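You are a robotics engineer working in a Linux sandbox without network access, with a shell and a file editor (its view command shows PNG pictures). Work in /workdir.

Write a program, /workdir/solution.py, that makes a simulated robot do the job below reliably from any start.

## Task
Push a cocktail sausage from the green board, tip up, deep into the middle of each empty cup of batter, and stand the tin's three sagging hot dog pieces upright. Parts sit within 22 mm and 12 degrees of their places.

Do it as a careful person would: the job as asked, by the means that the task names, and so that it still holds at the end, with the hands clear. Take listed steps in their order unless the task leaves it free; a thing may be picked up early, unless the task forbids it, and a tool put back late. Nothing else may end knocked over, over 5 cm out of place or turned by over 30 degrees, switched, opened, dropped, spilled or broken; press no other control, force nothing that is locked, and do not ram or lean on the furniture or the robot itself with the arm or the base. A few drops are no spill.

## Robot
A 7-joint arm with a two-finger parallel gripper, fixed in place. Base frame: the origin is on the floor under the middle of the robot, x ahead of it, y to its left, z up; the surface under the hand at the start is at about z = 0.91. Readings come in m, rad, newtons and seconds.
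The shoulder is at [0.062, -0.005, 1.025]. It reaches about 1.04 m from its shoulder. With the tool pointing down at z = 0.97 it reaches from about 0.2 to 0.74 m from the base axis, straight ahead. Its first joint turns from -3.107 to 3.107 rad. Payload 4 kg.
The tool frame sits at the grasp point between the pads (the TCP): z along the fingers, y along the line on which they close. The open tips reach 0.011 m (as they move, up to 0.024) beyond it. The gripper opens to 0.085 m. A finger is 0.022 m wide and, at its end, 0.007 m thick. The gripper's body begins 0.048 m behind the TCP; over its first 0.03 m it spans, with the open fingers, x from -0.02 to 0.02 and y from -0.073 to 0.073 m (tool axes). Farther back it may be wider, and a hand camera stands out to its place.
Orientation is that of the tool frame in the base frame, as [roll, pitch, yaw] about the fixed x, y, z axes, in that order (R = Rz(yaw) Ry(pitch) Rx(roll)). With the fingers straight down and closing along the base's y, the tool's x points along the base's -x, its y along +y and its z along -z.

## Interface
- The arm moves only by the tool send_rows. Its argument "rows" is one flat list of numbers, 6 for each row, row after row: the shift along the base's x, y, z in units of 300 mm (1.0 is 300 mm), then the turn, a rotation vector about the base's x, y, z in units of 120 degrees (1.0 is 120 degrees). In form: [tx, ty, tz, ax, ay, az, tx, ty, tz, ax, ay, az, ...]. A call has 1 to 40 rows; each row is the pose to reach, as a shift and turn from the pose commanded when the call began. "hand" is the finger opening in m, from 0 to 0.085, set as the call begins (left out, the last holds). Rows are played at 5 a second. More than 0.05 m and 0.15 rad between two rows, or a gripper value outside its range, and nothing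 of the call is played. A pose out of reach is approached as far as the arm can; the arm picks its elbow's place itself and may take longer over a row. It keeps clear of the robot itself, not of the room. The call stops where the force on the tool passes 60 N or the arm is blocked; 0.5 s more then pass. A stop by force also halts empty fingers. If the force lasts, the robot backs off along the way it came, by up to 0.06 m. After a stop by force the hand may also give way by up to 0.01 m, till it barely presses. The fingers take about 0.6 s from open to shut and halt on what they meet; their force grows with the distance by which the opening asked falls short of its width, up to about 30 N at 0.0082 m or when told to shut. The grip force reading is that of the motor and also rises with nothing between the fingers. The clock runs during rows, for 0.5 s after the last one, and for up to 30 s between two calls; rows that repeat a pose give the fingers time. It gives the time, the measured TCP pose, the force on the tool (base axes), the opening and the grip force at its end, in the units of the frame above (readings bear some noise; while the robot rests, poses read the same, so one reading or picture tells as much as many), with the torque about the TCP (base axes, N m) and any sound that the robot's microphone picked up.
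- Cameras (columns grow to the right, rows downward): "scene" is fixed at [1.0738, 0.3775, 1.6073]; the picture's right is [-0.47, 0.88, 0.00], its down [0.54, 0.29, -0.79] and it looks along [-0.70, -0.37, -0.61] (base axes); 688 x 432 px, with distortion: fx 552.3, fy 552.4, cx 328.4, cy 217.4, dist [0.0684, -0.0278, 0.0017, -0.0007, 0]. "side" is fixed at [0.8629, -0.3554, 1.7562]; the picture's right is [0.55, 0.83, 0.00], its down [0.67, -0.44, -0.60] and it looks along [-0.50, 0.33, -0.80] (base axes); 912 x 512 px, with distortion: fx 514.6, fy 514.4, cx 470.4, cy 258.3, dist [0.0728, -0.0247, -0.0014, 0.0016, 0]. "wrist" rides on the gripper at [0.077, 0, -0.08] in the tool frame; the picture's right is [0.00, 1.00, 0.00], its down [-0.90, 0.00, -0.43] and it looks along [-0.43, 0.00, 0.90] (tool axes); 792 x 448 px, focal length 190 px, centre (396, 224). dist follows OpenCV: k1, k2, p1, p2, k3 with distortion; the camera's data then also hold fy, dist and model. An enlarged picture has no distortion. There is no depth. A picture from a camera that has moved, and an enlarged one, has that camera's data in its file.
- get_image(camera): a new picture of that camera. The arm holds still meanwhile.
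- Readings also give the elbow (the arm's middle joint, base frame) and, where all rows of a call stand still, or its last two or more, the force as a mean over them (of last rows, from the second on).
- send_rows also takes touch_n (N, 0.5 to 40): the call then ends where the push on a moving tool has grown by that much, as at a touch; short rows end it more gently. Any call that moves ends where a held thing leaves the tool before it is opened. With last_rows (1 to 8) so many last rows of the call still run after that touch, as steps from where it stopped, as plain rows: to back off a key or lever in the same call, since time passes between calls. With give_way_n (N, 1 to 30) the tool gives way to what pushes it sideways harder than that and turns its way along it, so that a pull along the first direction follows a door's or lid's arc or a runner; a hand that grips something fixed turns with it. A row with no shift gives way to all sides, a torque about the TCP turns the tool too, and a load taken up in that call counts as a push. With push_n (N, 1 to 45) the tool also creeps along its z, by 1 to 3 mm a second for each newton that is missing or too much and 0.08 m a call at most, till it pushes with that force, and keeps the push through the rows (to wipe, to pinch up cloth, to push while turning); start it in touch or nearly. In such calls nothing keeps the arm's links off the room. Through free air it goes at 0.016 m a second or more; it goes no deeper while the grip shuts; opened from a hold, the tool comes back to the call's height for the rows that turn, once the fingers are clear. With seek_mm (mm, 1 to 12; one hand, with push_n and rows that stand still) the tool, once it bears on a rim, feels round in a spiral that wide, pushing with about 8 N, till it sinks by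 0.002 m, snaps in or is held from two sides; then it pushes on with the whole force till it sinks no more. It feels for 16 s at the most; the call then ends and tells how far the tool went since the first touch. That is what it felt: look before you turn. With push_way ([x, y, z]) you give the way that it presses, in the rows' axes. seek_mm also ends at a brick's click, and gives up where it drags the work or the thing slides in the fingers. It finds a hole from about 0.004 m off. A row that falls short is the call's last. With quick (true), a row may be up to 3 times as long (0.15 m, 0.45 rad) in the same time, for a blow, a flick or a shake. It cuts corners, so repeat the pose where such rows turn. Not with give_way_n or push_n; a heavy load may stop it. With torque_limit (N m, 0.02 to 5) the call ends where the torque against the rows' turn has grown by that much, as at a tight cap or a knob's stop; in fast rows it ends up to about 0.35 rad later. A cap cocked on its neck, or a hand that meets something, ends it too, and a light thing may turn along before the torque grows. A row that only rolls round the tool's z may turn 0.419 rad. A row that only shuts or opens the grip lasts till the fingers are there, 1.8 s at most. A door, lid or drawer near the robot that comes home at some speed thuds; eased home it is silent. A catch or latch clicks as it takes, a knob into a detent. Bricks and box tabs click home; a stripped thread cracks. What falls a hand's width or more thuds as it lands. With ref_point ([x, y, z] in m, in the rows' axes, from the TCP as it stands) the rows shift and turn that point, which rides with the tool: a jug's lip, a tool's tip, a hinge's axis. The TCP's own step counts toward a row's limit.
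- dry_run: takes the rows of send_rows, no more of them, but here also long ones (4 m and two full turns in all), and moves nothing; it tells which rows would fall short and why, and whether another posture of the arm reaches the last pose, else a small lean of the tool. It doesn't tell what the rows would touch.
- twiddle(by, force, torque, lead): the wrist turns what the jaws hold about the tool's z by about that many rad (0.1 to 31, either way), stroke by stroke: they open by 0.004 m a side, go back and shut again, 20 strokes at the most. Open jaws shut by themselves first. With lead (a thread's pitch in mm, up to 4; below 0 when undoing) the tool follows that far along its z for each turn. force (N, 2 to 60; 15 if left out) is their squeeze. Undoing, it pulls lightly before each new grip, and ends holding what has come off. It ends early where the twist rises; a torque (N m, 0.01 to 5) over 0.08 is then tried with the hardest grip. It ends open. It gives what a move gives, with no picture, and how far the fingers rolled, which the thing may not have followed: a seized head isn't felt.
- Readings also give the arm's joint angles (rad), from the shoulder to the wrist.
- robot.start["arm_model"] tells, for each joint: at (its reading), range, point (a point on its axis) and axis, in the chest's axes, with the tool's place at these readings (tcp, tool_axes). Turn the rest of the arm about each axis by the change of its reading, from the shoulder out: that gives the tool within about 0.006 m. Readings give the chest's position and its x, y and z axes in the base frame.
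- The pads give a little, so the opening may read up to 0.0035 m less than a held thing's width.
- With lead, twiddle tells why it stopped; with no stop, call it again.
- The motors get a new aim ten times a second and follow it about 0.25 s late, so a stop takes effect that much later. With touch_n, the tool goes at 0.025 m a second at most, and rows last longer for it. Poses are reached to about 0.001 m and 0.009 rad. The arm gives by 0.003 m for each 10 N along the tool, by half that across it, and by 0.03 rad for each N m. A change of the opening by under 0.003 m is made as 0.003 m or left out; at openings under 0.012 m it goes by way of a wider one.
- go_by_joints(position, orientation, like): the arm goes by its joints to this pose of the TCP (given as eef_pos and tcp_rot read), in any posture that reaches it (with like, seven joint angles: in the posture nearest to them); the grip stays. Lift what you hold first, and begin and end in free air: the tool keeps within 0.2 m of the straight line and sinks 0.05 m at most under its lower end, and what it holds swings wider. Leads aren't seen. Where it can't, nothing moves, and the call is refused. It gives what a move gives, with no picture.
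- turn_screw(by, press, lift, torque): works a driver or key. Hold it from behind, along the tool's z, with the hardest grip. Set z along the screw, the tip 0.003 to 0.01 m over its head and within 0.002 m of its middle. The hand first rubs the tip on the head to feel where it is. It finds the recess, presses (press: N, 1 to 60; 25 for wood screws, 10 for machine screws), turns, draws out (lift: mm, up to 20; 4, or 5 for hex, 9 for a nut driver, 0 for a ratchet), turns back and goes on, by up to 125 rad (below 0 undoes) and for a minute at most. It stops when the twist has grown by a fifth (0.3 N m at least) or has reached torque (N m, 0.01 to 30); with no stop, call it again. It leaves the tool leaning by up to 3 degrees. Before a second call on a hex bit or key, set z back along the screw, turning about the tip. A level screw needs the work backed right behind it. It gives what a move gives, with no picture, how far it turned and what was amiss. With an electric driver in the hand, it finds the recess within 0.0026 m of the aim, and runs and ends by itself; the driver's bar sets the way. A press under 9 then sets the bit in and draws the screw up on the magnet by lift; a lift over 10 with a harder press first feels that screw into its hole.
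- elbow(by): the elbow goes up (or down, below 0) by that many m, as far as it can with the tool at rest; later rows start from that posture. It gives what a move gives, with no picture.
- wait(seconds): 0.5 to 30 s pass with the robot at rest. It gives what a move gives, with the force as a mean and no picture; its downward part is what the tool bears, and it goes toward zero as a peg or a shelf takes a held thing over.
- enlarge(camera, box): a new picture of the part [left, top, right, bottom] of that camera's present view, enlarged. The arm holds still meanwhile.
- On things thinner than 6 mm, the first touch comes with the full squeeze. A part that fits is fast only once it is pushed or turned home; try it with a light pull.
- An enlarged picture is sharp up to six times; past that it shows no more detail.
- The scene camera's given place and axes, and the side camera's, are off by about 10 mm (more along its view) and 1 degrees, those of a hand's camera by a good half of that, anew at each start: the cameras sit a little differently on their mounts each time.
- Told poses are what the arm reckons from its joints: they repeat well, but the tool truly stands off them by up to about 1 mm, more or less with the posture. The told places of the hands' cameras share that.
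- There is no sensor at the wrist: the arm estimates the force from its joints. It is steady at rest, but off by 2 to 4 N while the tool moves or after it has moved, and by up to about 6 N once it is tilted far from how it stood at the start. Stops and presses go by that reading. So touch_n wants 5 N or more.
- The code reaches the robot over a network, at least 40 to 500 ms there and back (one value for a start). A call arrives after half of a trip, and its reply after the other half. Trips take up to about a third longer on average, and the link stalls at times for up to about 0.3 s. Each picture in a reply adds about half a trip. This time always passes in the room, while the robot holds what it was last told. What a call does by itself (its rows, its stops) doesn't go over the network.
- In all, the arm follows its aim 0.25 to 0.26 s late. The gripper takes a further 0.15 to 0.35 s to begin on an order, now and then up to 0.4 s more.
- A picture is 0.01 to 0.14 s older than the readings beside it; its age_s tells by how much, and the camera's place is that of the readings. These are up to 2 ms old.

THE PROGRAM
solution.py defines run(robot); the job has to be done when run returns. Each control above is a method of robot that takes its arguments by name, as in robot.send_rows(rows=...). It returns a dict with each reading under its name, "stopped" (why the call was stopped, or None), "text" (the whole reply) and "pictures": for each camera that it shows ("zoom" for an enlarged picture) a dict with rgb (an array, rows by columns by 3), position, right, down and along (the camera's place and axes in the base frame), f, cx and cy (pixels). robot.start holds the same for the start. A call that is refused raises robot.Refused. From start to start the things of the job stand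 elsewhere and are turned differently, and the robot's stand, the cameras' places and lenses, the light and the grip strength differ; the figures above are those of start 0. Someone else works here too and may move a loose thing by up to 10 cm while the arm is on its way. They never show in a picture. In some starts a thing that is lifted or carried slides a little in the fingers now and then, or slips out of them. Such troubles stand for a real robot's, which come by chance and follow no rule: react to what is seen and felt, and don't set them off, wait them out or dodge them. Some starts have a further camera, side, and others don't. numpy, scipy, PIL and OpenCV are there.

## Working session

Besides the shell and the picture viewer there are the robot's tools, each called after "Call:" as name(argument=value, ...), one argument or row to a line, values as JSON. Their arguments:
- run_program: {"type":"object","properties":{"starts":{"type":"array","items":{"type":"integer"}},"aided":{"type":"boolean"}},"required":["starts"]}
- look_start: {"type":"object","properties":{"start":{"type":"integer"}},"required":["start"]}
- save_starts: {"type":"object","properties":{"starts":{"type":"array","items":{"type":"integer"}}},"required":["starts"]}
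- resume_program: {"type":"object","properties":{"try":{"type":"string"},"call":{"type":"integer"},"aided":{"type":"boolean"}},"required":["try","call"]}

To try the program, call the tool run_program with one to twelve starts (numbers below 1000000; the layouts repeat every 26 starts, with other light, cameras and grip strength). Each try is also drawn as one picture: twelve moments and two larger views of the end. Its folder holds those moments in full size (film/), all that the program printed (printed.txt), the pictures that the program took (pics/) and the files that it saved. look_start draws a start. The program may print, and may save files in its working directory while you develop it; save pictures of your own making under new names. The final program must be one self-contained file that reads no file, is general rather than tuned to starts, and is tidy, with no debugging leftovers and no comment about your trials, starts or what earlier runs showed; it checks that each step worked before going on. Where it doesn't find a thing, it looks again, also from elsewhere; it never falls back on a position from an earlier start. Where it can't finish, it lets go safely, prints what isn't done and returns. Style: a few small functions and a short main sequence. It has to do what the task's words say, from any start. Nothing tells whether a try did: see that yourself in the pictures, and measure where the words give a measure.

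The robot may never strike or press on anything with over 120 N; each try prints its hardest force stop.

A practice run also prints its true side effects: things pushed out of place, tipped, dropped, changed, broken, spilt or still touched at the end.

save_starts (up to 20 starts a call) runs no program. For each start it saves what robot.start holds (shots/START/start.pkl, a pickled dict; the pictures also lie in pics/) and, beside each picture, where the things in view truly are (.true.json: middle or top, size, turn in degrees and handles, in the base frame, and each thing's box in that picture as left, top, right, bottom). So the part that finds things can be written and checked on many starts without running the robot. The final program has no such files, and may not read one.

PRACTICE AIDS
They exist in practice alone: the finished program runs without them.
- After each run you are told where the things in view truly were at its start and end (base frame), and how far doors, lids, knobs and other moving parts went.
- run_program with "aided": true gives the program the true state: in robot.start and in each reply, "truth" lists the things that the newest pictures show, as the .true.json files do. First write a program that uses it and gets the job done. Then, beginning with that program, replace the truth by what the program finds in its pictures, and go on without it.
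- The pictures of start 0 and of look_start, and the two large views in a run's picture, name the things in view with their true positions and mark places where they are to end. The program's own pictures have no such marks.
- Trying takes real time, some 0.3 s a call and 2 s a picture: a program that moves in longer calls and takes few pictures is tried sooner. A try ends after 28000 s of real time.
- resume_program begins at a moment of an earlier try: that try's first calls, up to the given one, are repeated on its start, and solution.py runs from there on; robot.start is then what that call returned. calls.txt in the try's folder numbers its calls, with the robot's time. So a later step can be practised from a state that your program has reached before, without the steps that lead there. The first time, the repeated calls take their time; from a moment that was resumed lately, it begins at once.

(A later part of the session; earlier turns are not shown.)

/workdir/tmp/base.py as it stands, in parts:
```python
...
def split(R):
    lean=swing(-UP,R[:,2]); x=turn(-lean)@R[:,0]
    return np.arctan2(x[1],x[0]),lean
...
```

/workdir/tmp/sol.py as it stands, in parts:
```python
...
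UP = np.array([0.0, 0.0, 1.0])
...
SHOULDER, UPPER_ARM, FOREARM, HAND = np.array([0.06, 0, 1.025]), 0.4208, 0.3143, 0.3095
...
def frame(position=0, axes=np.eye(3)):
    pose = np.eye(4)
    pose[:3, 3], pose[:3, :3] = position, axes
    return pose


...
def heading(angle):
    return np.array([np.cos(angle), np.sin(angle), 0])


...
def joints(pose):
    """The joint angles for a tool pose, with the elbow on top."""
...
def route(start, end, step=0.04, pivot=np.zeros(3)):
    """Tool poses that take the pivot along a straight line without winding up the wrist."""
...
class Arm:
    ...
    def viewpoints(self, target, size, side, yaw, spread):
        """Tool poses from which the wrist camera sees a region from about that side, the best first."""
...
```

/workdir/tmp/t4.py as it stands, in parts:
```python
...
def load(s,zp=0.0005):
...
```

```bash
cd /workdir && grep -v "^      truth hot" runs/012_start16/trace.txt | cut -c1-230 | head -130
```

```text
67 [36] survey tin [211.1 423.2] 45.3 mount [ 0.7 -0.2 -0.3] [ 4.7 -5.1  4.8] board [541.6  86.5 919. ] 1972 empty [0, 1, 2, 3, 4, 5, 6, 9, 10] finished [] cpu 3
    clumps [(143, 54, 377, 946), (158, 56, 410, 951), (330, 111, 471, 951), (89, 112, 432, 953), (120, 179, 402, 953), (34, 199, 367, 949), (9972, 395, 236, 936), (174, 442, -42, 934), (118, 465, 13, 944), (159, 485, -69, 935), (1
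   [43] refused go_by_joints it found no way there; nothing moved [ 0.3 -0.2  1.1] [-0.8 -0.2  0.   1.8 -0.2  1.3  0.9] [0.801, -0.18, -0.026, 1.822, 0.213, 1.293, -0.833]
86 [44] examine [465.2  13.  944.1] cpu 0.3 errs [0.23, 0.24, 0.34, 0.35]
      tip [465.6  11.7 964.8] mid [465.6  11.7 941.8] tilt 0.0 dir 0 xyaw 0
      tip [442.3 -42.2 956.8] mid [442.3 -42.2 933.8] tilt 0.0 dir 0 xyaw 0
      truth cocktai [0.467, 0.013, 0.942] tilt 0 yaw 22.0 [0.919, 0.965]
      truth cocktai [0.443, -0.041, 0.933] tilt 0 yaw -57.0 [0.91, 0.956]
   plan cost 0.92 w 20 gcost 0.00 pitch 0 tip in tool [ 0.  -0.   3.5] q [ 1.8 -0.   1.1  0.5] [ 1.3 -0.   1.3  0.8] to tip [361.1 451.7 959. ] mid [361.1 451.7 936. ] tilt 0.0 dir 0 xyaw 105 cpu 0.2
   [47] shows True [-2.   0.3  1. ]
   [48] feel True err [-0.4 -0.1 -0.1] F [-0.4, -1.0, 0.4] w 0.0364 0.1 dq [ 2.3 -0.9  1.9  0.   0.6  0.1 -0.5]
   [49] holds True 0.019 9.9
Looking again: the arm fell short
   [51] holds True 0.019 10.4
   [87] refused go_by_joints it found no way there; nothing moved [0.2 0.4 1.2] [ 1.3  0.4  0.   0.8 -0.   1.9 -1.6] [1.176, -0.23, -0.037, 1.538, -0.012, 1.534, 0.019]
   [89] refused go_by_joints it found no way there; nothing moved [0.1 0.4 1.2] [ 1.4  0.   0.   1.3  0.   1.5 -1.6] [3.07, -0.077, 1.707, 1.299, 0.096, 1.67, -0.834]
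178 [90] survey tin [211.1 423.1] 45.3 mount [ 0.7 -0.1 -0.3] [ 4.6 -4.9  4.7] board [541.1  87.  919. ] 2000 empty [0, 1, 2, 3, 4, 5, 6, 9, 10] finished [] cpu 3
    clumps [(149, 55, 410, 950), (108, 57, 377, 948), (293, 111, 472, 950), (71, 112, 432, 952), (83, 179, 402, 953), (18, 201, 364, 952), (9718, 394, 238, 936), (171, 442, -42, 935), (153, 485, -68, 935), (115, 500, 115, 944), (1
   [91] refused go_by_joints it found no way there; nothing moved [0.5 0.1 1.1] [0.2 0.6 0.  0.7 0.  2.  0. ] [2.908, -0.082, 1.433, 1.356, 0.152, 1.499, -1.717]
   [93] refused go_by_joints it found no way there; nothing moved [0.3 0.2 1.1] [ 0.9 -0.1  0.   1.8  0.2  1.3 -0.7] [2.983, -0.771, 2.068, 0.77, 0.627, 2.046, -0.305]
198 [97] examine [499.9 114.9 943.7] cpu 0.3 errs [0.26, 0.29, 0.34, 0.35]
      tip [500.8 112.2 965.2] mid [500.8 112.2 942.2] tilt 0.0 dir 0 xyaw 0
      tip [552.5 127.7 965. ] mid [552.5 127.7 942. ] tilt 0.0 dir 0 xyaw 0
      truth cocktai [0.502, 0.113, 0.942] tilt 0 yaw -50.0 [0.919, 0.965]
      truth cocktai [0.554, 0.128, 0.942] tilt 0 yaw 156.0 [0.919, 0.965]
      truth prep bo [0.544, 0.086, 0.914] tilt 0 yaw 45.0 [0.91, 0.919]
   plan cost 0.95 w 20 gcost 0.00 pitch 0 tip in tool [ 0.  -0.   3.5] q [ 1.6 -0.   1.1  0. ] [ 1.3 -0.   1.3  1.4] to tip [361.1 451.6 959. ] mid [361.1 451.6 936. ] tilt 0.0 dir 0 xyaw 135 cpu 0.2
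   [98] SOUND time: 201.4 | eef_pos: [0.5011, 0.1124, 1.0485] | tcp_rot: [-3.142, 0.002, 0.262] | contact_force: [-0.2, -1.2, -1.3] | mean force: [-0.09, -1.31, -0.91] | torque: [0.12, -0.06, 0.07] | gripper_width: 0.036 | grasp_f
   [100] shows True [-2.1  0.2  0.8]
   [101] feel True err [ 0.4 -0.2 -0.7] F [0.6, -0.5, 1.1] w 0.036 0.0 dq [-0.2  0.  -0.3 -0.   0.1  0.  -0.1]
   [102] holds True 0.019 9.4
   [105] holds True 0.019 8.8
   [106] tin_in_place True [1.7 1.7 2.8 2.2 3.6 2.  3.2 3.6]
      truth cocktai [0.361, 0.452, 1.009] tilt 1 yaw 70.0 [0.986, 1.032]
   before lower, held at tip [ 360.7  451.3 1032.2] mid [ 360.8  451.4 1009.2] tilt 0.2 dir -135 xyaw 135
   [108] feel True err [-0.6 -0.1 -0.1] F [0.3, -0.7, 1.2] w 0.019 9.1 dq [-0.4  0.1 -0.7 -0.   0.5  0.1 -0.3]
247 [120] examine [361.1 451.6 939.5] cpu 0.3 errs [0.19, 0.19, 0.2]
      tip [358.8 450.2 959.8] mid [359.  451.1 936.8] tilt 2.2 dir -106 xyaw -130
      truth cocktai [0.36, 0.452, 0.936] tilt 1 yaw 70.0 [0.913, 0.959]
265 [129] examine [552.7 129.7 942.9] cpu 0.3 errs [0.31, 0.31, 0.33, 0.35]
      tip [552.6 127.  964.7] mid [552.6 127.  941.7] tilt 0.0 dir 0 xyaw 0
      tip [590.6 148.4 964.5] mid [590.6 148.4 941.5] tilt 0.0 dir 0 xyaw 0
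      truth cocktai [0.592, 0.149, 0.942] tilt 0 yaw -62.0 [0.919, 0.965]
      truth cocktai [0.554, 0.128, 0.942] tilt 0 yaw 156.0 [0.919, 0.965]
      truth prep bo [0.544, 0.086, 0.914] tilt 0 yaw 45.0 [0.91, 0.919]
   plan cost 0.90 w 20 gcost 0.00 pitch 0 tip in tool [ 0.  -0.   3.5] q [ 1.4 -0.   1.2  0.3] [ 1.2 -0.   1.3  1.2] to tip [299.5 512.5 959. ] mid [299.5 512.5 936. ] tilt 0.0 dir 0 xyaw 135 cpu 0.2
   [132] shows True [-2.1  0.3  1.2]
   [133] feel True err [ 0.1 -0.5 -0.1] F [0.9, -0.6, 0.6] w 0.0364 0.2 dq [ 0.1 -0.   0.2  0.  -0.1  0.   0.1]
   [134] holds True 0.0187 10.3
   [137] holds True 0.0187 10.3
   [138] tin_in_place True [2.2 2.3 3.4 2.  3.5 1.8 2.8 2.2 2.5]
      truth cocktai [0.299, 0.514, 1.008] tilt 1 yaw -98.0 [0.985, 1.031]
   before lower, held at tip [ 299.3  512.7 1031.3] mid [ 299.3  512.7 1008.3] tilt 0.1 dir -76 xyaw 135
   [140] feel True err [ 0.1 -0.   0.1] F [1.2, -0.3, 2.7] w 0.0187 10.2 dq [-0.1  0.  -0.3 -0.   0.2  0.  -0.1]
313 [152] examine [299.5 512.5 939.5] cpu 0.3 errs [0.2, 0.2, 0.21]
      tip [296.4 512.2 960.4] mid [297.3 512.9 937.4] tilt 2.9 dir -144 xyaw -3
      truth cocktai [0.298, 0.513, 0.937] tilt 1 yaw -98.0 [0.914, 0.96]
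330 [161] examine [590.7 150.9 944.1] cpu 0.2 errs [0.29, 0.31]
      tip [590.7 148.3 964.6] mid [590.7 148.3 941.6] tilt 0.0 dir 0 xyaw 0
      truth cocktai [0.592, 0.149, 0.942] tilt 0 yaw -62.0 [0.919, 0.965]
   plan cost 0.99 w 20 gcost 0.00 pitch 0 tip in tool [ 0.  -0.   3.5] q [ 1.2 -0.   1.3 -0. ] [ 1.  -0.   1.4 -1.5] to tip [237.9 573.4 959. ] mid [237.9 573.4 936. ] tilt 0.0 dir 0 xyaw -15 cpu 0.2
   [164] shows True [-2.1  0.4  1.6]
   [165] feel True err [-0.1  0.  -0.4] F [0.2, 1.2, 0.6] w 0.036 0.1 dq [-0.   0.  -0.1 -0.   0.   0.  -0. ]
   [166] holds True 0.0187 8.7
   [169] holds True 0.0187 8.9
   [170] tin_in_place True [1.5 1.1 4.6 2.  4.7 2.1 4.8 3. ]
      truth cocktai [0.239, 0.573, 1.009] tilt 0 yaw -92.0 [0.986, 1.032]
   before lower, held at tip [ 237.7  573.5 1031.6] mid [ 237.8  573.5 1008.6] tilt 0.1 dir -157 xyaw -15
   [172] feel True err [-0.   0.1  0. ] F [-0.5, -0.4, 1.6] w 0.0187 8.8 dq [-0.  0. -0. -0.  0.  0. -0.]
379 [184] examine [237.9 573.4 939.5] cpu 0.2 errs [0.22, 0.22, 0.23]
      tip [238.  572.2 960.5] mid [237.6 572.5 937.5] tilt 1.1 dir -42 xyaw -139
      truth cocktai [0.239, 0.573, 0.937] tilt 0 yaw -92.0 [0.914, 0.96]
   [191] refused go_by_joints it found no way there; nothing moved [ 0.3 -0.2  1.1] [-0.9 -0.2  0.   1.8 -0.1  1.4  0.8] [0.709, -0.183, 0.005, 1.799, 0.148, 1.391, -0.826]
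394 [192] examine [441.7 -42.3 935.4] cpu 0.3 errs [0.79, 1.19, 1.36]
      tip [427.4 -68.  920. ] mid [449.9 -63.3 920. ] tilt 90.0 dir -168 xyaw -168
      truth cocktai [0.487, -0.071, 0.933] tilt 0 yaw -157.0 [0.91, 0.956]
      truth cocktai [0.456, -0.062, 0.92] tilt 89 yaw 101.0 [0.906, 0.933]
   plan cost 4.96 w 20 gcost 2.19 pitch 60 tip in tool [17.3 -0.  11.2] q [ 2.3 -0.8  0.4 -1.8] [ 1.1 -0.9  1.7  2.3] to tip [590.5 136.5 965. ] mid [590.5 136.5 942. ] tilt 0.0 dir 0 xyaw 105 cpu 0.1
   [196] shows True [-3.4 -0.7  1.2]
   [197] feel True err [-0.6 -0.4 -0.1] F [-1.0, -0.1, 1.1] w 0.0364 0.0 dq [ 0.5 -0.   0.5  0.  -0.1  0.   0.1]
   [198] holds True 0.019 10.4
   [203] holds True 0.019 10.8
   before lower, held at tip [ 591.2  136.6 1032.1] mid [ 591.2  136.5 1009.1] tilt 0.1 dir 85 xyaw 105
   [205] STOP stopped in row 15: the force on the tool changed by as much as was asked; the commanded pose now lies on the r [0.2, -0.2, 2.3] 0.019 [0.5951, 0.1188, 0.9626]
   [205] feel False err [-0.2  0.   7. ] F [0.2, -0.2, 2.3] w 0.019 10.5 dq [-0.1  0.  -0.2 -0.   0.1 -0.1 -0.1]
461 [217] examine [590.5 136.5 942. ] cpu 0.2 errs [0.32, 0.33]
      tip [589.5 135.5 971. ] mid [589.5 135.5 948. ] tilt 0.0 dir 0 xyaw 0
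      truth cocktai [0.591, 0.136, 0.942] tilt 180 yaw 43.0 [0.919, 0.965]
   plan cost 0.73 w 20 gcost 0.00 pitch 0 tip in tool [ 0.  -0.   3.5] q [ 1.2 -0.   1.3  0. ] [ 1.6 -0.   1.1 -0.2] to tip [302.2 392.  959. ] mid [302.2 392.  936. ] tilt 0.0 dir 0 xyaw 45 cpu 0.2
   [220] shows True [-2.3  0.1  0.6]
   [221] feel True err [ 0.1 -0.2 -0.2] F [-0.5, 0.2, 2.8] w 0.0364 0.1 dq [-0.1  0.  -0.1 -0.   0.1  0.  -0. ]
   [222] holds True 0.0187 10.4
   [224] holds True 0.0187 10.2
   [225] tin_in_place True [1.7 1.9 1.2 1.5 1.6 0.7]
      truth cocktai [0.303, 0.393, 1.003] tilt 179 yaw 72.0 [0.98, 1.026]
   before lower, held at tip [ 301.9  391.8 1032.1] mid [ 301.9  391.8 1009.1] tilt 0.1 dir -45 xyaw 45
   [227] STOP stopped in row 15: the force on the tool changed by as much as was asked; the commanded pose now lies on the r [0.3, -0.4, 0.6] 0.0187 [0.3019, 0.3921, 0.9677]
   [227] feel False err [-0.3  0.1  5.2] F [0.3, -0.4, 0.6] w 0.0187 10.3 dq [-0.2  0.  -0.3 -0.   0.2  0.  -0.1]
506 [239] examine [302.2 392.  939.5] cpu 0.2 errs [0.42, 0.42, 0.42]
      tip [302.7 391.3 966.4] mid [302.2 391.8 943.4] tilt 1.8 dir -38 xyaw 44
      truth cocktai [0.303, 0.393, 0.936] tilt 179 yaw 72.0 [0.913, 0.959]
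   plan cost 1.00 w 20 gcost 0.00 pitch 0 tip in tool [ 0.  -0.   3.5] q [ 1.6 -0.   1.1 -0.2] [ 1.6  0.   1.1 -0.3] to tip [301.8 392.1 961.4] mid [301.8 392.1 938.4] tilt 0.0 dir 77 xyaw 43 cpu 1.1
   [242] shows True [-2.2  0.6  1.2]
   [243] feel True err [ 0.2  0.6 -0.2] F [-0.8, 0.1, 1.5] w 0.036 0.2 dq [-0.2  0.  -0.3 -0.   0.1  0.  -0.1]
   [244] holds True 0.0187 8.5
   [245] feel True err [-0.   0.4  4.4] F [0.3, -1.5, 6.7] w 0.019 8.8 dq [-0.2  0.  -0.3 -0.   0.1  0.  -0.1]
   [246] feel True err [0.3 0.8 5.5] F [0.2, -2.3, 9.7] w 0.019 8.4 dq [-0.2  0.  -0.3 -0.   0.1  0.  -0.1]
544 [259] examine [302.2 392.  939.5] cpu 0.2 errs [0.41, 0.41, 0.42]
      tip [302.4 391.4 966.2] mid [302.1 392.  943.2] tilt 1.6 dir -70 xyaw -42
      truth cocktai [0.303, 0.393, 0.936] tilt 179 yaw 73.0 [0.912, 0.959]
   plan cost 0.98 w 20 gcost 0.00 pitch 0 tip in tool [ 0.  -0.   3.5] q [ 1.6 -0.   1.1  0.4] [1.6 0.  1.1 0.3] to tip [302.  392.4 961.2] mid [302.  392.4 938.2] tilt 0.0 dir -148 xyaw 78 cpu 1.0
   [262] shows True [-2.2  0.9  1.4]
   [263] feel True err [ 0.5 -0.2 -0.8] F [1.1, -0.2, 0.6] w 0.0364 0.0 dq [-0.2  0.  -0.3 -0.   0.1  0.  -0.1]
   [264] holds True 0.0187 10.7
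   [265] STOP stopped in row 3: the force on the tool changed by as much as was asked; the commanded pose now lies on the ro [-0.1, -1.6, 0.5] 0.0187 [0.3022, 0.3929, 0.969]
   [265] feel False err [0.2 0.5 4.3] F [-0.1, -1.6, 0.5] w 0.0187 9.4 dq [-0.2  0.  -0.3 -0.   0.1  0.  -0.1]
   [266] STOP stopped in row 4: the force on the tool changed by as much as was asked; the commanded pose now lies on the ro [-0.3, -2.3, -0.2] 0.0187 [0.3022, 0.3931, 0.969]
   [266] feel False err [0.2 0.7 5.5] F [-0.3, -2.3, -0.2] w 0.0187 10.5 dq [-0.2  0.  -0.3 -0.   0.1  0.  -0.1]
583 [279] examine [302.2 392.  939.5] cpu 0.2 errs [0.42, 0.42, 0.42]
      tip [302.  391.6 966.5] mid [301.6 392.1 943.5] tilt 1.6 dir -53 xyaw 78
      truth cocktai [0.303, 0.393, 0.935] tilt 179 yaw 72.0 [0.912, 0.959]
   plan cost 0.96 w 20 gcost 0.00 pitch 0 tip in tool [ 0.  -0.   3.5] q [ 1.6 -0.   1.1  0.4] [1.6 0.  1.1 0.3] to tip [301.3 392.4 961.5] mid [301.3 392.4 938.5] tilt 0.0 dir 146 xyaw 78 cpu 0.9
   [282] shows True [-2.2  1.   1.5]
   [283] feel True err [ 0.4 -0.1 -0.7] F [-0.4, 0.3, 0.2] w 0.0364 0.0 dq [-0.2  0.  -0.3 -0.   0.1  0.  -0.1]
   [284] holds True 0.0187 10.1
   [285] STOP stopped in row 3: the force on the tool changed by as much as was asked; the commanded pose now lies on the ro [-0.7, -0.1, 0.0] 0.0187 [0.302, 0.3929, 0.9692]
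   [285] feel False err [0.7 0.5 4.2] F [-0.7, -0.1, 0.0] w 0.0187 10.5 dq [-0.2  0.  -0.3 -0.   0.1  0.  -0.1]
   [286] STOP stopped in row 4: the force on the tool changed by as much as was asked; the commanded pose now lies on the ro [1.2, 0.0, 1.6] 0.0187 [0.3019, 0.3929, 0.9692]
   [286] feel False err [0.6 0.5 5.7] F [1.2, 0.0, 1.6] w 0.0187 10.5 dq [-0.2  0.  -0.3 -0.   0.1  0.  -0.1]
621 [299] examine [302.2 392.  939.5] cpu 0.2 errs [0.41, 0.41, 0.42]
```

```bash
cd /workdir && sed -n 44,60p runs/012_start16/calls.txt | cut -c1-260; grep SOUND runs/012_start16/trace.txt | cut -c1-900 | head -3; ls runs/012_start16; ls runs/012_start16/film
```

```text
44 86.2 s enlarge
45 90.1 s send_rows
46 91.5 s send_rows
47 91.9 s enlarge
48 95.7 s send_rows
49 98.1 s send_rows
50 100.2 s send_rows
51 103.6 s send_rows
52 104.9 s send_rows
53 106.9 s send_rows
54 115.6 s go_by_joints
55 117.0 s send_rows
56 117.3 s get_image
57 119.8 s go_by_joints
58 121.2 s send_rows
59 121.6 s get_image
60 124.1 s go_by_joints
   [98] SOUND time: 201.4 | eef_pos: [0.5011, 0.1124, 1.0485] | tcp_rot: [-3.142, 0.002, 0.262] | contact_force: [-0.2, -1.2, -1.3] | mean force: [-0.09, -1.31, -0.91] | torque: [0.12, -0.06, 0.07] | gripper_width: 0.036 | grasp_force: 0.1 | joint angles: [0.066, 0.374, -0.269, 1.401, 0.098, 1.381, -0.073] | elbow: [0.2122, 0.004, 1.417] | joints allow a turn about the tool's z of: [3.316, -4.014] | chest position: [0.0, -0.0, 1.025] | chest axes: [[1.0, 0.0, 0.0], [0.0, 1.0, 0.0], [0.0, 0.0, 1.0]] | heard: thud, thud, thud, thud
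calls.txt
film
film.png
pics
printed.txt
solution.py
trace.txt
00_0s.png
01_53s.png
02_104s.png
03_185s.png
04_295s.png
05_459s.png
06_738s.png
07_910s.png
08_1124s.png
09_1387s.png
10_1706s.png
11_2012s.png
```

```bash
cd /workdir && for s in 10 11 5; do echo == $s; grep -n -B7 -A3 "Looking again" runs/012_start$s/trace.txt | cut -c1-220; done
```

```text
== 10
38-      truth cocktai [0.379, 0.026, 0.942] tilt 0 yaw 156.0 [0.919, 0.965]
39-      truth fork [0.38, -0.025, 0.921] tilt 0 yaw 8.0 [0.91, 0.932]
40-      truth prep bo [0.346, 0.076, 0.914] tilt 0 yaw 0.0 [0.91, 0.919]
41-   plan cost 2.61 w 20 gcost 0.55 pitch 30 tip in tool [-10.   -0.    6.2] q [ 1.6 -0.   1.6 -0. ] [ 0.9 -0.4  1.  -2.3] to tip [474.2 636.5 959. ] mid [474.2 636.5 936. ] tilt 0.0 dir 0 xyaw -90 cpu 0.2
42-   [108] shows True [-0.9  0.1  0.5]
43-   [109] feel True err [-0.1  0.1 -0.3] F [-0.2, 0.2, 2.5] w 0.0356 0.0 dq [ 2.4 -1.4  1.8  0.   0.6  0.2 -0.7]
44-   [110] holds True 0.0187 14.4
45:Looking again: the arm fell short
46-   [113] holds True 0.0187 14.0
47-   [116] refused go_by_joints it found no way there; nothing moved [ 0.3 -0.1  1.2] [-0.5  0.1  0.   1.2  0.   1.9 -0. ] [2.723, -0.778, 1.395, 1.546, 0.475, 1.471, -2.185]
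48-   [118] refused go_by_joints it found no way there; nothing moved [ 0.6 -0.1  1.2] [-0.3  0.4  0.   1.  -0.   1.5  0. ] [1.604, -0.532, 1.281, 1.272, 0.492, 2.047, -0.66]
49-   [120] refused go_by_joints it found no way there; nothing moved [0.4 0.  1.2] [ 0.   0.1  0.   1.2 -0.   1.9  0. ] [2.215, -0.656, 1.644, 1.054, 0.85, 1.662, -0.476]
50-   [122] refused go_by_joints it found no way there; nothing moved [0.6 0.1 1.2] [ 0.3  0.4  0.   1.   0.   1.5 -0. ] [2.07, -0.457, 1.382, 1.269, 0.426, 2.009, -0.555]
51-   [124] refused go_by_joints it found no way there; nothing moved [0.3 0.1 1.2] [ 0.5  0.1  0.   1.2 -0.   1.9  0. ] [2.719, -0.635, 1.691, 1.056, 0.817, 1.642, -0.463]
52-   [126] refused go_by_joints it found no way there; nothing moved [0.5 0.4 1.2] [ 0.7  0.4  0.   1.  -0.   1.5  0. ] [2.546, -0.429, 1.408, 1.274, 0.401, 1.99, -0.515]
53:Looking again: the arm fell short
54-   [126] holds True 0.0187 13.7
55-   [130] STOP stopped in row 13: the force on the tool changed by as much as was asked; the commanded pose now lies on the r [-1.8, -0.6, 0.5] 0.0187 [0.3459, 0.0779, 0.9676]
56-   [130] feel False err [-0.  -0.6 27.6] F [-1.8, -0.6, 0.5] w 0.0187 13.6 dq [ 0. -0.  0. -0.  0.  0.  0.]
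== 11
153-   [318] tin_in_place True [9.7 3.2 2.9 2.4 1.4 1.7 1.  1.3 0.9]
154-      truth cocktai [0.054, 0.406, 1.008] tilt 1 yaw 105.0 [0.985, 1.031]
155-   before lower, held at tip [  54.   405.9 1031.8] mid [  54.   405.8 1008.8] tilt 0.2 dir 97 xyaw 105
156-   [320] feel True err [0.1 0.6 0.2] F [-0.1, 0.2, 1.5] w 0.0184 15.2 dq [-0.5  0.  -0.6 -0.   0.2 -0.  -0.2]
157-   [327] refused go_by_joints it found no way there; nothing moved [-0.2  0.2  1.1] [ 2.6  0.1  0.   1.6  0.3  1.3 -1.1] [1.566, 0.504, -0.04, 0.97, 0.019, 1.866, -0.014]
158-   [328] refused go_by_joints it found no way there; nothing moved [-0.2  0.3  1.1] [ 2.8  0.   0.   1.8  0.6  1.2 -1.4] [1.089, 0.396, -1.506, 1.511, 0.489, 1.545, -0.995]
159-   [329] refused go_by_joints it found no way there; nothing moved [-0.2  0.3  1.1] [ 2.9  0.   0.   2.   1.   1.1 -1.8] [1.375, 0.764, -2.019, 1.637, 1.016, 1.859, -1.653]
160:Looking again: something is out of the camera's reach
161-   [329] holds False 0.0316 0.1
162-   [360] refused go_by_joints it found no way there; nothing moved [0.1 0.3 1.2] [ 1.4 -0.1  0.   1.4  0.   1.5 -0. ] [1.381, 0.433, -0.014, 0.737, 0.007, 1.972, 0.021]
163-   [364] shows True [-2.4  0.1  2. ]
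--
235-      tip [-12.9 441.  958.5] mid [ -6.9 452.9 939.8] tilt 35.4 dir -117 xyaw -106
236-      tip [-13.4 484.  967.2] mid [-11.6 483.5 944.3] tilt 4.6 dir 165 xyaw 45
237-      truth hot dog [-0.008, 0.453, 0.94] tilt 36 yaw -107.0 [0.915, 0.965]
238-   plan cost 5.15 w 9 gcost 0.50 pitch 15 tip in tool [ 0.4 -0.  10. ] q [ 1.9  0.4  0.8 -1. ] [ 1.3 -0.1  1.5 -0.4] to tip [ -3.2 454.4 960.4] mid [ -3.2 454.4 937.4] tilt 0.0 dir -7 xyaw -108 cpu 0.2
239-   [469] shows True [-0.7  0.   0.6]
240-   [470] STOP stopped in row 14: the force on the tool changed by as much as was asked; the commanded pose now lies on the r [-0.8, 0.4, 0.8] 0.0192 [-0.0155, 0.4371, 0.9686]
241-   [470] feel False err [-0.5 -0.6  0.9] F [-0.8, 0.4, 0.8] w 0.0192 0.1 dq [-0.7  0.1 -0.9 -0.   0.4  0.2 -0.3]
242:Looking again: the fingers met something
243-   [470] holds False 0.0192 0.1
244-   [504] refused go_by_joints it found no way there; nothing moved [0.1 0.3 1.2] [ 1.4 -0.1  0.   1.4  0.   1.5 -0. ] [1.396, 0.435, 0.023, 0.735, -0.014, 1.974, 0.031]
245-   [508] shows True [-2.3  0.2  1.9]
== 5
6-      truth cocktai [0.489, 0.17, 0.942] tilt 0 yaw 135.0 [0.919, 0.965]
7-      truth prep bo [0.509, 0.192, 0.914] tilt 0 yaw 45.0 [0.91, 0.919]
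8-   plan cost 0.89 w 20 gcost 0.00 pitch 0 tip in tool [ 0.  -0.   3.5] q [ 1.6 -0.   1.1 -0.1] [ 0.9 -0.   1.4  0.7] to tip [327.9 557.1 959. ] mid [327.9 557.1 936. ] tilt 0.0 dir 0 xyaw 105 cpu 0.2
9-   [47] shows True [-2.   0.1  1.7]
10-   [48] feel True err [ 0.2  0.3 -0.3] F [-1.6, 0.7, 1.3] w 0.0365 0.1 dq [-0.2  0.  -0.3 -0.   0.1  0.  -0.1]
11-   [49] holds True 0.0192 8.8
12-   [50] STOP stopped in row 5: the held thing left the tool; the commanded pose is now the measured one [0.1, 0.7, -0.4] 0.0147 [0.4891, 0.1693, 1.0357]
13:Looking again: stopped in row 5: the held thing left the tool; the commanded pose is now the measured one
14-   [50] holds False 0.0147 0.0
15-   [82] refused go_by_joints it found no way there; nothing moved [0.1 0.4 1.2] [ 1.4 -0.   0.   1.4  0.   1.5 -0. ] [1.374, 0.368, 0.002, 0.843, 0.002, 1.827, -0.021]
16-142 [86] survey tin [178.  529.3] 45.2 mount [ 0.8  0.2 -0.5] [  6.2   1.8 -11.9] board [508.6 189.9 919. ] 1978 empty [0, 1, 2, 3, 4, 5, 6, 9, 10] finished [] cpu 3
```

```bash
cd /workdir
cat > tmp/exp1.py <<'EOF'

import pickle
def run(robot):
    arm=Arm(robot); rng=np.random.default_rng(int(abs(robot.start['eef_pos'][0])*1e5)); log=[]
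    def go(pose,like,tag):
        q0=list(arm.reply['joint angles']); k={} if like is None else dict(like=list(map(float,like)))
        try:
            arm.reply=robot.go_by_joints(position=pose[:3,3].tolist(),orientation=Rotation.from_matrix(pose[:3,:3]).as_euler('xyz').tolist(),**k); arm.aim=pose; ok=True; txt=arm.reply['text']
        except robot.Refused as e: ok=False; txt=str(e)
        log.append(dict(tag=tag,q0=q0,like=like,pose=pose,ok=ok,q1=list(arm.reply['joint angles']),txt=txt,t=arm.reply['time'])); return ok
    for i in range(22):
        target=SHOULDER+rng.uniform(0.2,0.55)*heading(rng.uniform(-0.4,1.7)); target[2]=0.94
        for side in (0,2.1,-2.1):
            pose=next(arm.viewpoints(target,0.05,side,0,0.2),None)
            if pose is None: continue
            if go(pose,joints(pose),'first'): continue
            if go(pose,joints(pose),'again'): continue
            q=joints(pose); 
            if go(pose,q+[0.15,0,0.15,0,0,0,0],'likeoff'): continue
            up=frame(UP*0.03)@pose
            if go(up,joints(up),'up'): go(pose,q,'after up'); continue
            rt=route(arm.aim,pose); mid=rt[len(rt)//2]
            if go(mid,joints(mid),'mid'):
                if go(pose,q,'after mid'): continue
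            go(pose,None,'nolike')
    pickle.dump(log,open('log.pkl','wb'))
    print(sum(l['ok'] for l in log if l['tag']=='first'),sum(l['tag']=='first' for l in log))
EOF
cat tmp/sol.py tmp/exp1.py > solution.py
```

```text
(no output)
```

Call:
run_program(
  starts=[16,11,10],
  aided=true,
)

```text
start 16: the program ran to its end; ended at 359 s after 109 calls; force stops 0; side effects: none; picture: runs/013_start16/film.png
truly, at the start (base frame, m): cocktail sausage middle [0.467, 0.013, 0.942], turned 22.0 degrees; cocktail sausage middle [0.486, -0.069, 0.933], turned -155.0 degrees; cocktail sausage middle [0.616, 0.238, 0.92], turned -47.0 degrees; cocktail sausage middle [0.502, 0.113, 0.942], turned -50.0 degrees; cocktail sausage middle [0.592, 0.149, 0.942], turned -62.0 degrees; cocktail sausage middle [0.546, 0.434, 0.933], turned -127.0 degrees; cocktail sausage middle [0.443, -0.041, 0.933], turned -57.0 degrees; cocktail sausage middle [0.741, 0.319, 0.933], turned 108.0 degrees; cocktail sausage middle [0.554, 0.128, 0.942], turned 156.0 degrees; hot dog piece middle [0.063, 0.383, 0.94], turned -107.0 degrees; hot dog piece middle [0.116, 0.437, 0.944], turned -173.0 degrees; hot dog piece middle [0.199, 0.373, 0.942], turned -141.0 degrees; hot dog piece middle [0.378, 0.173, 0.919], turned 61.0 degrees; hot dog piece middle [0.4, 0.183, 0.921], turned -119.0 degrees; hot dog piece middle [0.411, 0.191, 0.921], turned -119.0 degrees; hot dog piece middle [0.414, 0.204, 0.921], turned -118.0 degrees
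truly, at the end (base frame, m): cocktail sausage middle [0.467, 0.013, 0.942], turned 22.0 degrees; cocktail sausage middle [0.486, -0.069, 0.933], turned -155.0 degrees; cocktail sausage middle [0.616, 0.238, 0.92], turned -47.0 degrees; cocktail sausage middle [0.502, 0.113, 0.942], turned -50.0 degrees; cocktail sausage middle [0.592, 0.149, 0.942], turned -62.0 degrees; cocktail sausage middle [0.546, 0.434, 0.933], turned -127.0 degrees; cocktail sausage middle [0.443, -0.041, 0.933], turned -57.0 degrees; cocktail sausage middle [0.741, 0.319, 0.933], turned 108.0 degrees; cocktail sausage middle [0.554, 0.128, 0.942], turned 156.0 degrees; hot dog piece middle [0.063, 0.383, 0.94], turned -107.0 degrees; hot dog piece middle [0.116, 0.437, 0.944], turned -173.0 degrees; hot dog piece middle [0.199, 0.373, 0.942], turned -141.0 degrees; hot dog piece middle [0.378, 0.173, 0.919], turned 61.0 degrees; prep board middle [0.544, 0.086, 0.914], turned 45.0 degrees; hot dog piece middle [0.4, 0.183, 0.921], turned -119.0 degrees; hot dog piece middle [0.324, 0.202, 0.92], turned -119.0 degrees
57 66

start 11: the program ran to its end; ended at 309 s after 112 calls; force stops 0; side effects: none; picture: runs/013_start11/film.png
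truly, at the start (base frame, m): cocktail sausage middle [0.68, 0.284, 0.933], turned 71.0 degrees; cocktail sausage middle [0.531, 0.23, 0.942], turned 89.0 degrees; cocktail sausage middle [0.348, 0.066, 0.933], turned 169.0 degrees; cocktail sausage middle [0.473, 0.408, 0.933], turned -64.0 degrees; cocktail sausage middle [0.456, -0.013, 0.933], turned 39.0 degrees; cocktail sausage middle [0.409, 0.02, 0.933], turned 175.0 degrees; cocktail sausage middle [0.537, 0.385, 0.933], turned 127.0 degrees; cocktail sausage middle [0.534, 0.329, 0.933], turned 60.0 degrees; cocktail sausage middle [0.656, 0.367, 0.933], turned 30.0 degrees; hot dog piece middle [-0.008, 0.453, 0.94], turned -107.0 degrees; hot dog piece middle [0.045, 0.507, 0.944], turned -173.0 degrees; hot dog piece middle [0.128, 0.443, 0.942], turned -141.0 degrees; hot dog piece middle [0.11, 0.476, 0.943], turned 53.0 degrees; muffin tin middle [0.141, 0.495, 0.925], turned 45.0 degrees; hot dog piece middle [0.253, 0.273, 0.92], turned -119.0 degrees; hot dog piece middle [0.276, 0.283, 0.921], turned 61.0 degrees
truly, at the end (base frame, m): cocktail sausage middle [0.68, 0.284, 0.933], turned 71.0 degrees; cocktail sausage middle [0.531, 0.23, 0.942], turned 89.0 degrees; cocktail sausage middle [0.348, 0.066, 0.933], turned 169.0 degrees; cocktail sausage middle [0.473, 0.408, 0.933], turned -64.0 degrees; cocktail sausage middle [0.456, -0.013, 0.933], turned 39.0 degrees; cocktail sausage middle [0.409, 0.02, 0.933], turned 175.0 degrees; cocktail sausage middle [0.537, 0.385, 0.933], turned 127.0 degrees; cocktail sausage middle [0.534, 0.329, 0.933], turned 60.0 degrees; cocktail sausage middle [0.656, 0.367, 0.933], turned 30.0 degrees; hot dog piece middle [-0.008, 0.453, 0.94],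 turned -107.0 degrees; hot dog piece middle [0.045, 0.507, 0.944], turned -173.0 degrees; hot dog piece middle [0.128, 0.443, 0.942], turned -141.0 degrees; hot dog piece middle [0.253, 0.273, 0.92], turned -119.0 degrees; hot dog piece middle [0.307, 0.244, 0.919], turned 61.0 degrees; hot dog piece middle [0.276, 0.283, 0.921], turned 61.0 degrees; hot dog piece middle [0.287, 0.291, 0.921], turned 62.0 degrees
56 66

start 10: the program ran to its end; ended at 288 s after 118 calls; force stops 0; side effects: none; picture: runs/013_start10/film.png
truly, at the start (base frame, m): cocktail sausage middle [0.599, 0.008, 0.933], turned -105.0 degrees; cocktail sausage middle [0.236, -0.024, 0.933], turned 105.0 degrees; cocktail sausage middle [0.278, 0.041, 0.942], turned -42.0 degrees; cocktail sausage middle [0.533, 0.196, 0.933], turned 44.0 degrees; cocktail sausage middle [0.379, 0.026, 0.942], turned 156.0 degrees; cocktail sausage middle [0.603, 0.179, 0.933], turned -130.0 degrees; cocktail sausage middle [0.366, 0.123, 0.942], turned -167.0 degrees; cocktail sausage middle [0.509, 0.098, 0.92], turned -83.0 degrees; cocktail sausage middle [0.554, 0.271, 0.933], turned 56.0 degrees; hot dog piece middle [0.215, 0.626, 0.94], turned -152.0 degrees; hot dog piece middle [0.291, 0.627, 0.944], turned 142.0 degrees; hot dog piece middle [0.304, 0.523, 0.942], turned 174.0 degrees; prep board middle [0.346, 0.076, 0.914], turned 0.0 degrees; fork middle [0.38, -0.025, 0.921], turned 8.0 degrees; hot dog piece middle [0.326, 0.245, 0.921], turned -164.0 degrees; hot dog piece middle [0.337, 0.251, 0.921], turned -163.0 degrees
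truly, at the end (base frame, m): cocktail sausage middle [0.599, 0.008, 0.933], turned -105.0 degrees; cocktail sausage middle [0.236, -0.024, 0.933], turned 105.0 degrees; cocktail sausage middle [0.278, 0.041, 0.942], turned -42.0 degrees; cocktail sausage middle [0.533, 0.196, 0.933], turned 44.0 degrees; cocktail sausage middle [0.379, 0.026, 0.942], turned 156.0 degrees; cocktail sausage middle [0.603, 0.179, 0.933], turned -130.0 degrees; cocktail sausage middle [0.366, 0.123, 0.942], turned -167.0 degrees; cocktail sausage middle [0.509, 0.098, 0.92], turned -83.0 degrees; cocktail sausage middle [0.554, 0.271, 0.933], turned 56.0 degrees; hot dog piece middle [0.215, 0.626, 0.94], turned -152.0 degrees; hot dog piece middle [0.291, 0.627, 0.944], turned 142.0 degrees; hot dog piece middle [0.304, 0.523, 0.942], turned 174.0 degrees; cooling rack middle [0.345, -0.28, 0.919], turned 90.0 degrees; fork middle [0.38, -0.025, 0.921], turned 8.0 degrees; side plate middle [0.625, -0.15, 0.92], turned 0.0 degrees; prep board middle [0.346, 0.076, 0.914], turned 0.0 degrees
truly, parts that move: dial turns from 0 (shut) to 355 (open) degrees: 0 at the start, 0 to 0 on the way, 0 at the end
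56 66
```

```bash
cd /workdir && python3 - <<'EOF'
import pickle,sys,numpy as np
sys.path.insert(0,'tmp'); from sol import *
np.set_printoptions(precision=2,suppress=True,linewidth=200)
for s in (16,11,10):
    L=pickle.load(open(f'runs/013_start{s}/log.pkl','rb'))
    i=0
    for i,l in enumerate(L):
        if l['tag']=='first':
            if not l['ok']:
                j=i+1; seq=[]
                while j<len(L) and L[j]['tag']!='first':
                    seq.append(L[j]['tag']+('+' if L[j]['ok'] else '-')); j+=1
                print(s,np.array(l['q0']),'->',l['like'],l['pose'][:3,3],l['txt'][:12],[x for x in seq if '+' in x],np.array(L[j-1]['q1'])[:3])
            elif abs(np.array(l['q1'])-l['like']).max()>0.3: print(s,'   ok but',np.array(l['q0'])[:3],l['like'],np.array(l['q1']))
EOF
```

```text
16 [ 0.47 -0.18 -0.03  1.8   0.14  1.38 -0.81] -> [-1.1  -0.18  0.    1.8  -0.15  1.38  0.82] [ 0.23 -0.23  1.12] it found no  ['mid+', 'nolike+'] [ 0.29 -0.44  0.87]
16 [ 0.63 -0.16 -0.03  1.81  0.21  1.29 -0.81] -> [-0.9  -0.17  0.    1.81 -0.22  1.28  0.83] [ 0.3  -0.2   1.12] it found no  ['mid+', 'nolike+'] [-0.22 -0.21  0.53]
16 [ 1.44  0.29 -0.08  1.3   0.02  1.75 -0.01] -> [ 2.99  0.    0.    1.93  0.85  1.26 -1.77] [-0.22  0.27  1.12] it found no  [] [ 1.44  0.29 -0.08]
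16 [ 2.63 -0.01 -0.18  1.65  0.19  1.43 -1.25] -> [ 0.45 -0.3   0.    1.91 -0.28  1.41  1.17] [0.23 0.17 1.12] it found no  ['again+'] [ 0.48 -0.3   0.02]
16 [ 1.35 -0.25 -0.04  1.83 -0.01  1.56 -0.95] -> [-1.1  -0.34  0.    1.91 -0.2   1.57  1.54] [ 0.19 -0.13  1.12] it found no  ['mid+', 'nolike+'] [ 0.27 -0.58  0.61]
16 [ 1.38 -0.21 -0.04  1.8  -0.01  1.55 -0.43] -> [-0.7  -0.34  0.    1.93 -0.3   1.59  1.69] [ 0.24 -0.04  1.12] it found no  ['likeoff+'] [-0.55 -0.35  0.09]
16 [ 1.31 -0.34  0.04  1.93  0.31  1.5  -1.42] -> [-1.51 -0.34  0.    1.93 -0.3   1.5   1.4 ] [ 0.16 -0.19  1.12] it found no  ['nolike+'] [ 0.45 -0.85  0.58]
16 [ 1.12 -0.22 -0.04  1.85  0.23  1.32 -0.91] -> [-0.61 -0.22  0.    1.85 -0.24  1.32  0.93] [ 0.33 -0.1   1.12] it found no  ['mid+', 'nolike+'] [ 0.11 -0.29  0.51]
16 [ 1.1  -0.23 -0.    1.86  0.24  1.33 -0.94] -> [-0.72 -0.23  0.    1.86 -0.24  1.33  0.96] [ 0.31 -0.12  1.12] it found no  ['mid+', 'nolike+'] [ 0.1  -0.31  0.56]
11 [ 1.29 -0.34 -0.03  1.88 -0.01  1.59 -0.75] -> [-1.09 -0.34  0.    1.93 -0.3   1.58  1.66] [ 0.22 -0.1   1.12] it found no  ['nolike+'] [ 0.93 -0.89  0.56]
11 [ 1.36  0.26 -0.05  1.35  0.02  1.75  0.01] -> [ 2.86  0.03  0.    1.64  0.3   1.44 -1.48] [-0.24  0.18  1.12] it found no  [] [ 1.36  0.26 -0.05]
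11    ok but [ 1.01  0.03 -0.13] [ 0.01  0.03  0.    1.64 -0.17  1.22  0.6 ] [ 0.37  0.02  0.37  1.64 -0.18  1.23  0.62]
11 [ 1.34 -0.23 -0.05  1.82  0.08  1.51 -1.06] -> [-1.01 -0.33  0.    1.9  -0.19  1.53  1.34] [ 0.21 -0.13  1.12] it found no  ['mid+', 'nolike+'] [-0.11 -0.43  0.49]
11 [ 1.62  0.22 -0.04  1.38  0.01  1.73 -0.02] -> [-3.01 -0.11  0.    1.8   0.4   1.48 -1.68] [-0.21  0.08  1.12] it found no  [] [ 1.62  0.22 -0.04]
11 [ 1.32 -0.23 -0.05  1.82  0.07  1.5  -1.05] -> [-1.01 -0.33  0.    1.9  -0.19  1.52  1.33] [ 0.21 -0.13  1.12] it found no  ['mid+', 'nolike+'] [-0.12 -0.43  0.48]
11 [ 1.64  0.21 -0.07  1.4   0.01  1.72 -0.03] -> [ 2.96 -0.09  0.    1.73  0.19  1.45 -1.3 ] [-0.22  0.11  1.12] it found no  ['again+'] [ 2.8  -0.09 -0.14]
11 [ 1.63  0.28 -0.03  1.31  0.    1.75 -0.01] -> [-3.09 -0.11  0.    1.8   0.4   1.45 -1.6 ] [-0.22  0.11  1.12] it found no  ['nolike+'] [ 1.13 -0.8  -0.89]
11 [ 1.26 -0.37 -0.03  1.9  -0.01  1.61 -0.61] -> [-1.06 -0.34  0.    1.93 -0.3   1.6   1.73] [ 0.22 -0.1   1.12] it found no  ['mid+', 'nolike+'] [-0.25 -0.41  0.45]
11 [ 1.42 -0.18 -0.05  1.78 -0.01  1.54 -0.63] -> [-0.61 -0.34  0.    1.93 -0.3   1.52  1.46] [ 0.26 -0.03  1.12] it found no  ['likeoff+'] [-0.42 -0.34  0.11]
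11 [ 1.48  0.39 -0.05  1.15  0.02  1.8  -0.01] -> [ 2.71  0.    0.    1.66  0.28  1.37 -1.24] [-0.22  0.22  1.12] it found no  [] [ 1.48  0.39 -0.05]
10 [ 1.36 -0.21 -0.03  1.81  0.07  1.49 -0.97] -> [-0.78 -0.31  0.    1.89 -0.19  1.5   1.22] [ 0.25 -0.1   1.12] it found no  ['likeoff+'] [-0.59 -0.32  0.12]
10 [ 1.51  0.6  -0.04  0.81  0.02  1.93 -0.01] -> [ 1.79  0.06  0.    1.56  0.03  1.42 -0.25] [-0.01  0.36  1.12] it found no  ['nolike+'] [ 1.22  0.09 -0.64]
10 [ 0.79 -0.26  0.01  1.88  0.26  1.36 -1.03] -> [-1.21 -0.26  0.    1.88 -0.26  1.36  1.03] [ 0.22 -0.21  1.12] it found no  ['mid+', 'nolike+'] [-0.48 -0.33  0.48]
10 [ 1.22  0.73 -0.04  0.56  0.02  1.96 -0.07] -> [ 1.71  0.06  0.    1.58  0.1   1.33 -0.55] [0.04 0.39 1.12] it found no  ['mid+', 'nolike+'] [ 1.17  0.09 -0.59]
10 [ 1.33  0.65 -0.04  0.73  0.    1.97 -0.09] -> [ 1.75  0.06  0.    1.57  0.05  1.43 -0.47] [0.01 0.36 1.12] it found no  ['mid+', 'nolike+'] [ 1.22  0.09 -0.58]
10 [ 1.4  -0.18 -0.05  1.78 -0.01  1.55 -0.69] -> [-0.75 -0.34  0.    1.93 -0.3   1.54  1.52] [ 0.25 -0.05  1.12] it found no  ['mid+', 'nolike+'] [ 0.37 -0.5   0.56]
10 [ 1.71  0.62  0.02  0.78 -0.01  1.95 -0.01] -> [ 2.71  0.01  0.    1.79  0.58  1.09 -1.24] [-0.24  0.3   1.12] it found no  [] [1.71 0.62 0.02]
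10 [ 1.32 -0.32  0.01  1.89  0.19  1.5  -1.23] -> [-1.43 -0.34  0.    1.93 -0.3   1.53  1.51] [ 0.18 -0.16  1.12] it found no  ['mid+', 'nolike+'] [-0.44 -0.46  0.52]
10 [ 1.23  0.07 -0.07  1.57  0.01  1.71  0.04] -> [-2.79 -0.05  0.    1.8   0.41  1.68 -2.17] [-0.18  0.05  1.12] it found no  ['nolike+'] [ 1.23 -0.97 -0.82]
10 [ 1.56  0.62 -0.03  0.75  0.02  1.87 -0.01] -> [ 2.65  0.08  0.    1.78  0.72  1.04 -1.37] [-0.24  0.36  1.12] it found no  [] [ 1.56  0.62 -0.03]
10    ok but [ 0.15 -0.01 -0.1 ] [-0.92 -0.01  0.    1.65 -0.11  1.33  0.61] [-0.42 -0.02  0.5   1.67 -0.1   1.33  0.61]
```

```bash
cd /workdir && sed -n 16,30p runs/012_start5/trace.txt | cut -c1-420; python3 - <<'EOF'
import re,glob,json,numpy as np
for d in sorted(glob.glob('runs/012_*')):
    s=int(d.split('start')[1]); T=[]
    for f in glob.glob(f'shots/{s}/pics/*.true.json'):
        T+=[t['centre'] for t in json.load(open(f))['things'] if t['name']=='cocktail sausage']
    T=np.array(T); out=set(); L=open(d+'/trace.txt').read().splitlines()
    for l in L:
        m=re.match(r'\s+truth cocktai (\[.*?\]) tilt (\d+)',l)
        if m:
            c=np.array(eval(m.group(1)))
            if np.linalg.norm(T-c,axis=1).min()>0.004 and not 0.9345<c[2]<0.939 and c[2]<0.98: out.add((tuple(c.tolist()),m.group(2)))
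    print(s,out, [l[:60] for l in L if 'survey' in l])
EOF
```

```text
142 [86] survey tin [178.  529.3] 45.2 mount [ 0.8  0.2 -0.5] [  6.2   1.8 -11.9] board [508.6 189.9 919. ] 1978 empty [0, 1, 2, 3, 4, 5, 6, 9, 10] finished [] cpu 3
    clumps [(171, 25, 482, 949), (151, 24, 514, 952), (253, 79, 575, 952), (127, 80, 538, 951), (157, 147, 504, 957), (23, 166, 470, 952), (205, 200, 266, 935), (10855, 362, 339, 937), (197, 436, 497, 934), (169, 465, 12, 936), (223, 490, 43, 923), (108, 489, 170, 944), (131, 538, 292, 943), (100, 557, 204, 945), (202, 604, 395, 934), (163, 652, 289, 933), (254, 990, 24, 947)] loose 10
162 [95] examine [489.3 169.8 944.4] cpu 0.2 errs [0.38, 0.39]
      tip [489.7 168.6 965. ] mid [489.7 168.6 942. ] tilt 0.0 dir 0 xyaw 0
      truth cocktai [0.489, 0.17, 0.942] tilt 0 yaw 141.0 [0.919, 0.965]
      truth prep bo [0.509, 0.192, 0.914] tilt 0 yaw 45.0 [0.91, 0.919]
   plan cost 0.89 w 20 gcost 0.00 pitch 0 tip in tool [ 0.  -0.   3.5] q [ 1.6 -0.   1.1 -0.1] [ 0.9 -0.   1.4  0.7] to tip [328.  557.4 959. ] mid [328.  557.4 936. ] tilt 0.0 dir 0 xyaw 105 cpu 0.2
   [98] shows True [-2.   0.8  2.2]
   [99] feel True err [ 0.2  0.3 -0.2] F [-1.4, -1.1, 1.7] w 0.036 0.0 dq [-0.2  0.  -0.3 -0.   0.1  0.  -0.1]
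   [100] holds True 0.0189 8.2
   [102] holds True 0.0189 8.8
   [103] tin_in_place True [2.3 1.7 3.2 1.6 1.7 0.9 1.7 3.2 4. ]
      truth cocktai [0.328, 0.557, 1.006] tilt 0 yaw -127.0 [0.983, 1.029]
   before lower, held at tip [ 328.5  557.4 1031.7] mid [ 328.5  557.5 1008.7] tilt 0.2 dir -67 xyaw 105
   [105] feel True err [-0.1  0.2  1.7] F [-1.6, -1.9, 4.2] w 0.0189 8.5 dq [-0.2  0.1 -0.6 -0.   0.4  0.  -0.2]
10 {((0.36, 0.07, 0.929), '90'), ((0.417, 0.08, 0.929), '90'), ((0.416, 0.079, 0.929), '90'), ((0.347, 0.078, 0.942), '0'), ((0.276, 0.076, 0.942), '0')} ['59 [36] survey tin [348.3 550.2] -0.1 mount [ 0.2 -0.3 -0.1]', '300 [169] survey tin [348.3 550.2] 0.1 mount [ 0.1 -0.2 -0.3', '1149 [629] survey tin [348.5 550.1] 0.3 mount [ 0.2 -0.1 -0.']
11 {((0.168, 0.645, 0.946), '1')} ['56 [35] survey tin [141.9 495.2] 45.4 mount [-0.1  0.2 -0.2]', '638 [364] survey tin [141.8 495.3] 45.2 mount [-0.3 -0.  -0.', '870 [508] survey tin [141.8 495.4] 45.2 mount [-0.2 -0.1 -0.', '988 [582] survey tin [142.  495.5] 45.4 mount [-0.2  0.1 -0.']
12 {((0.529, 0.143, 0.942), '0'), ((0.585, 0.192, 0.929), '90')} ['55 [36] survey tin [247.9 530.2] 45.2 mount [-0.4  0.1  0. ]', '875 [521] survey tin [247.7 530.3] 45.1 mount [-0.4  0.1  0.']
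14 {((0.089, 0.44, 0.95), '0'), ((0.56, 0.241, 0.942), '0')} ['53 [35] survey tin [177.1 529.9] 45.1 mount [-0.  -0.  -0.1]', '890 [515] survey tin [177. 530.] 45.0 mount [-0.   0.1  0. ]']
16 {((0.591, 0.136, 0.942), '180'), ((0.456, -0.062, 0.92), '89')} ['67 [36] survey tin [211.1 423.2] 45.3 mount [ 0.7 -0.2 -0.3]', '178 [90] survey tin [211.1 423.1] 45.3 mount [ 0.7 -0.1 -0.3', '756 [369] survey tin [211.3 423.2] 45.1 mount [ 0.8 -0.1  0.', '1020 [507] survey tin [211.2 423.3] 45.0 mount [ 0.8 -0.2  0', '1283 [643] survey tin [211.3 423.2] 45.1 mount [ 0.9 -0.2  0', '1547 [779] survey tin [211.3 423.2] 45.2 mount [ 0.9 -0.1 -0', '1816 [918] survey tin [211.1 423.3] 45.0 mount [ 0.8 -0.3  0']
21 {((0.276, 0.609, 0.944), '1')} ['61 [36] survey tin [248.4 459.2] 45.2 mount [-0.3  0.1 -0.4]', '924 [494] survey tin [248.4 459.3] 45.2 mount [-0.4  0.2 -0.']
24 set() ['55 [36] survey tin [549.8 349.3] -0.1 mount [ 0.4  0.1 -0.7]', '818 [489] survey tin [549.6 349.4] -0.1 mount [ 0.1  0.3 -0.']
5 {((0.558, 0.24, 0.942), '0')} ['58 [35] survey tin [177.8 529.2] 45.1 mount [ 0.7  0.3 -0.4]', '142 [86] survey tin [178.  529.3] 45.2 mount [ 0.8  0.2 -0.5', '954 [550] survey tin [177.9 529.2] 44.8 mount [ 0.9  0.2 -0.']
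```

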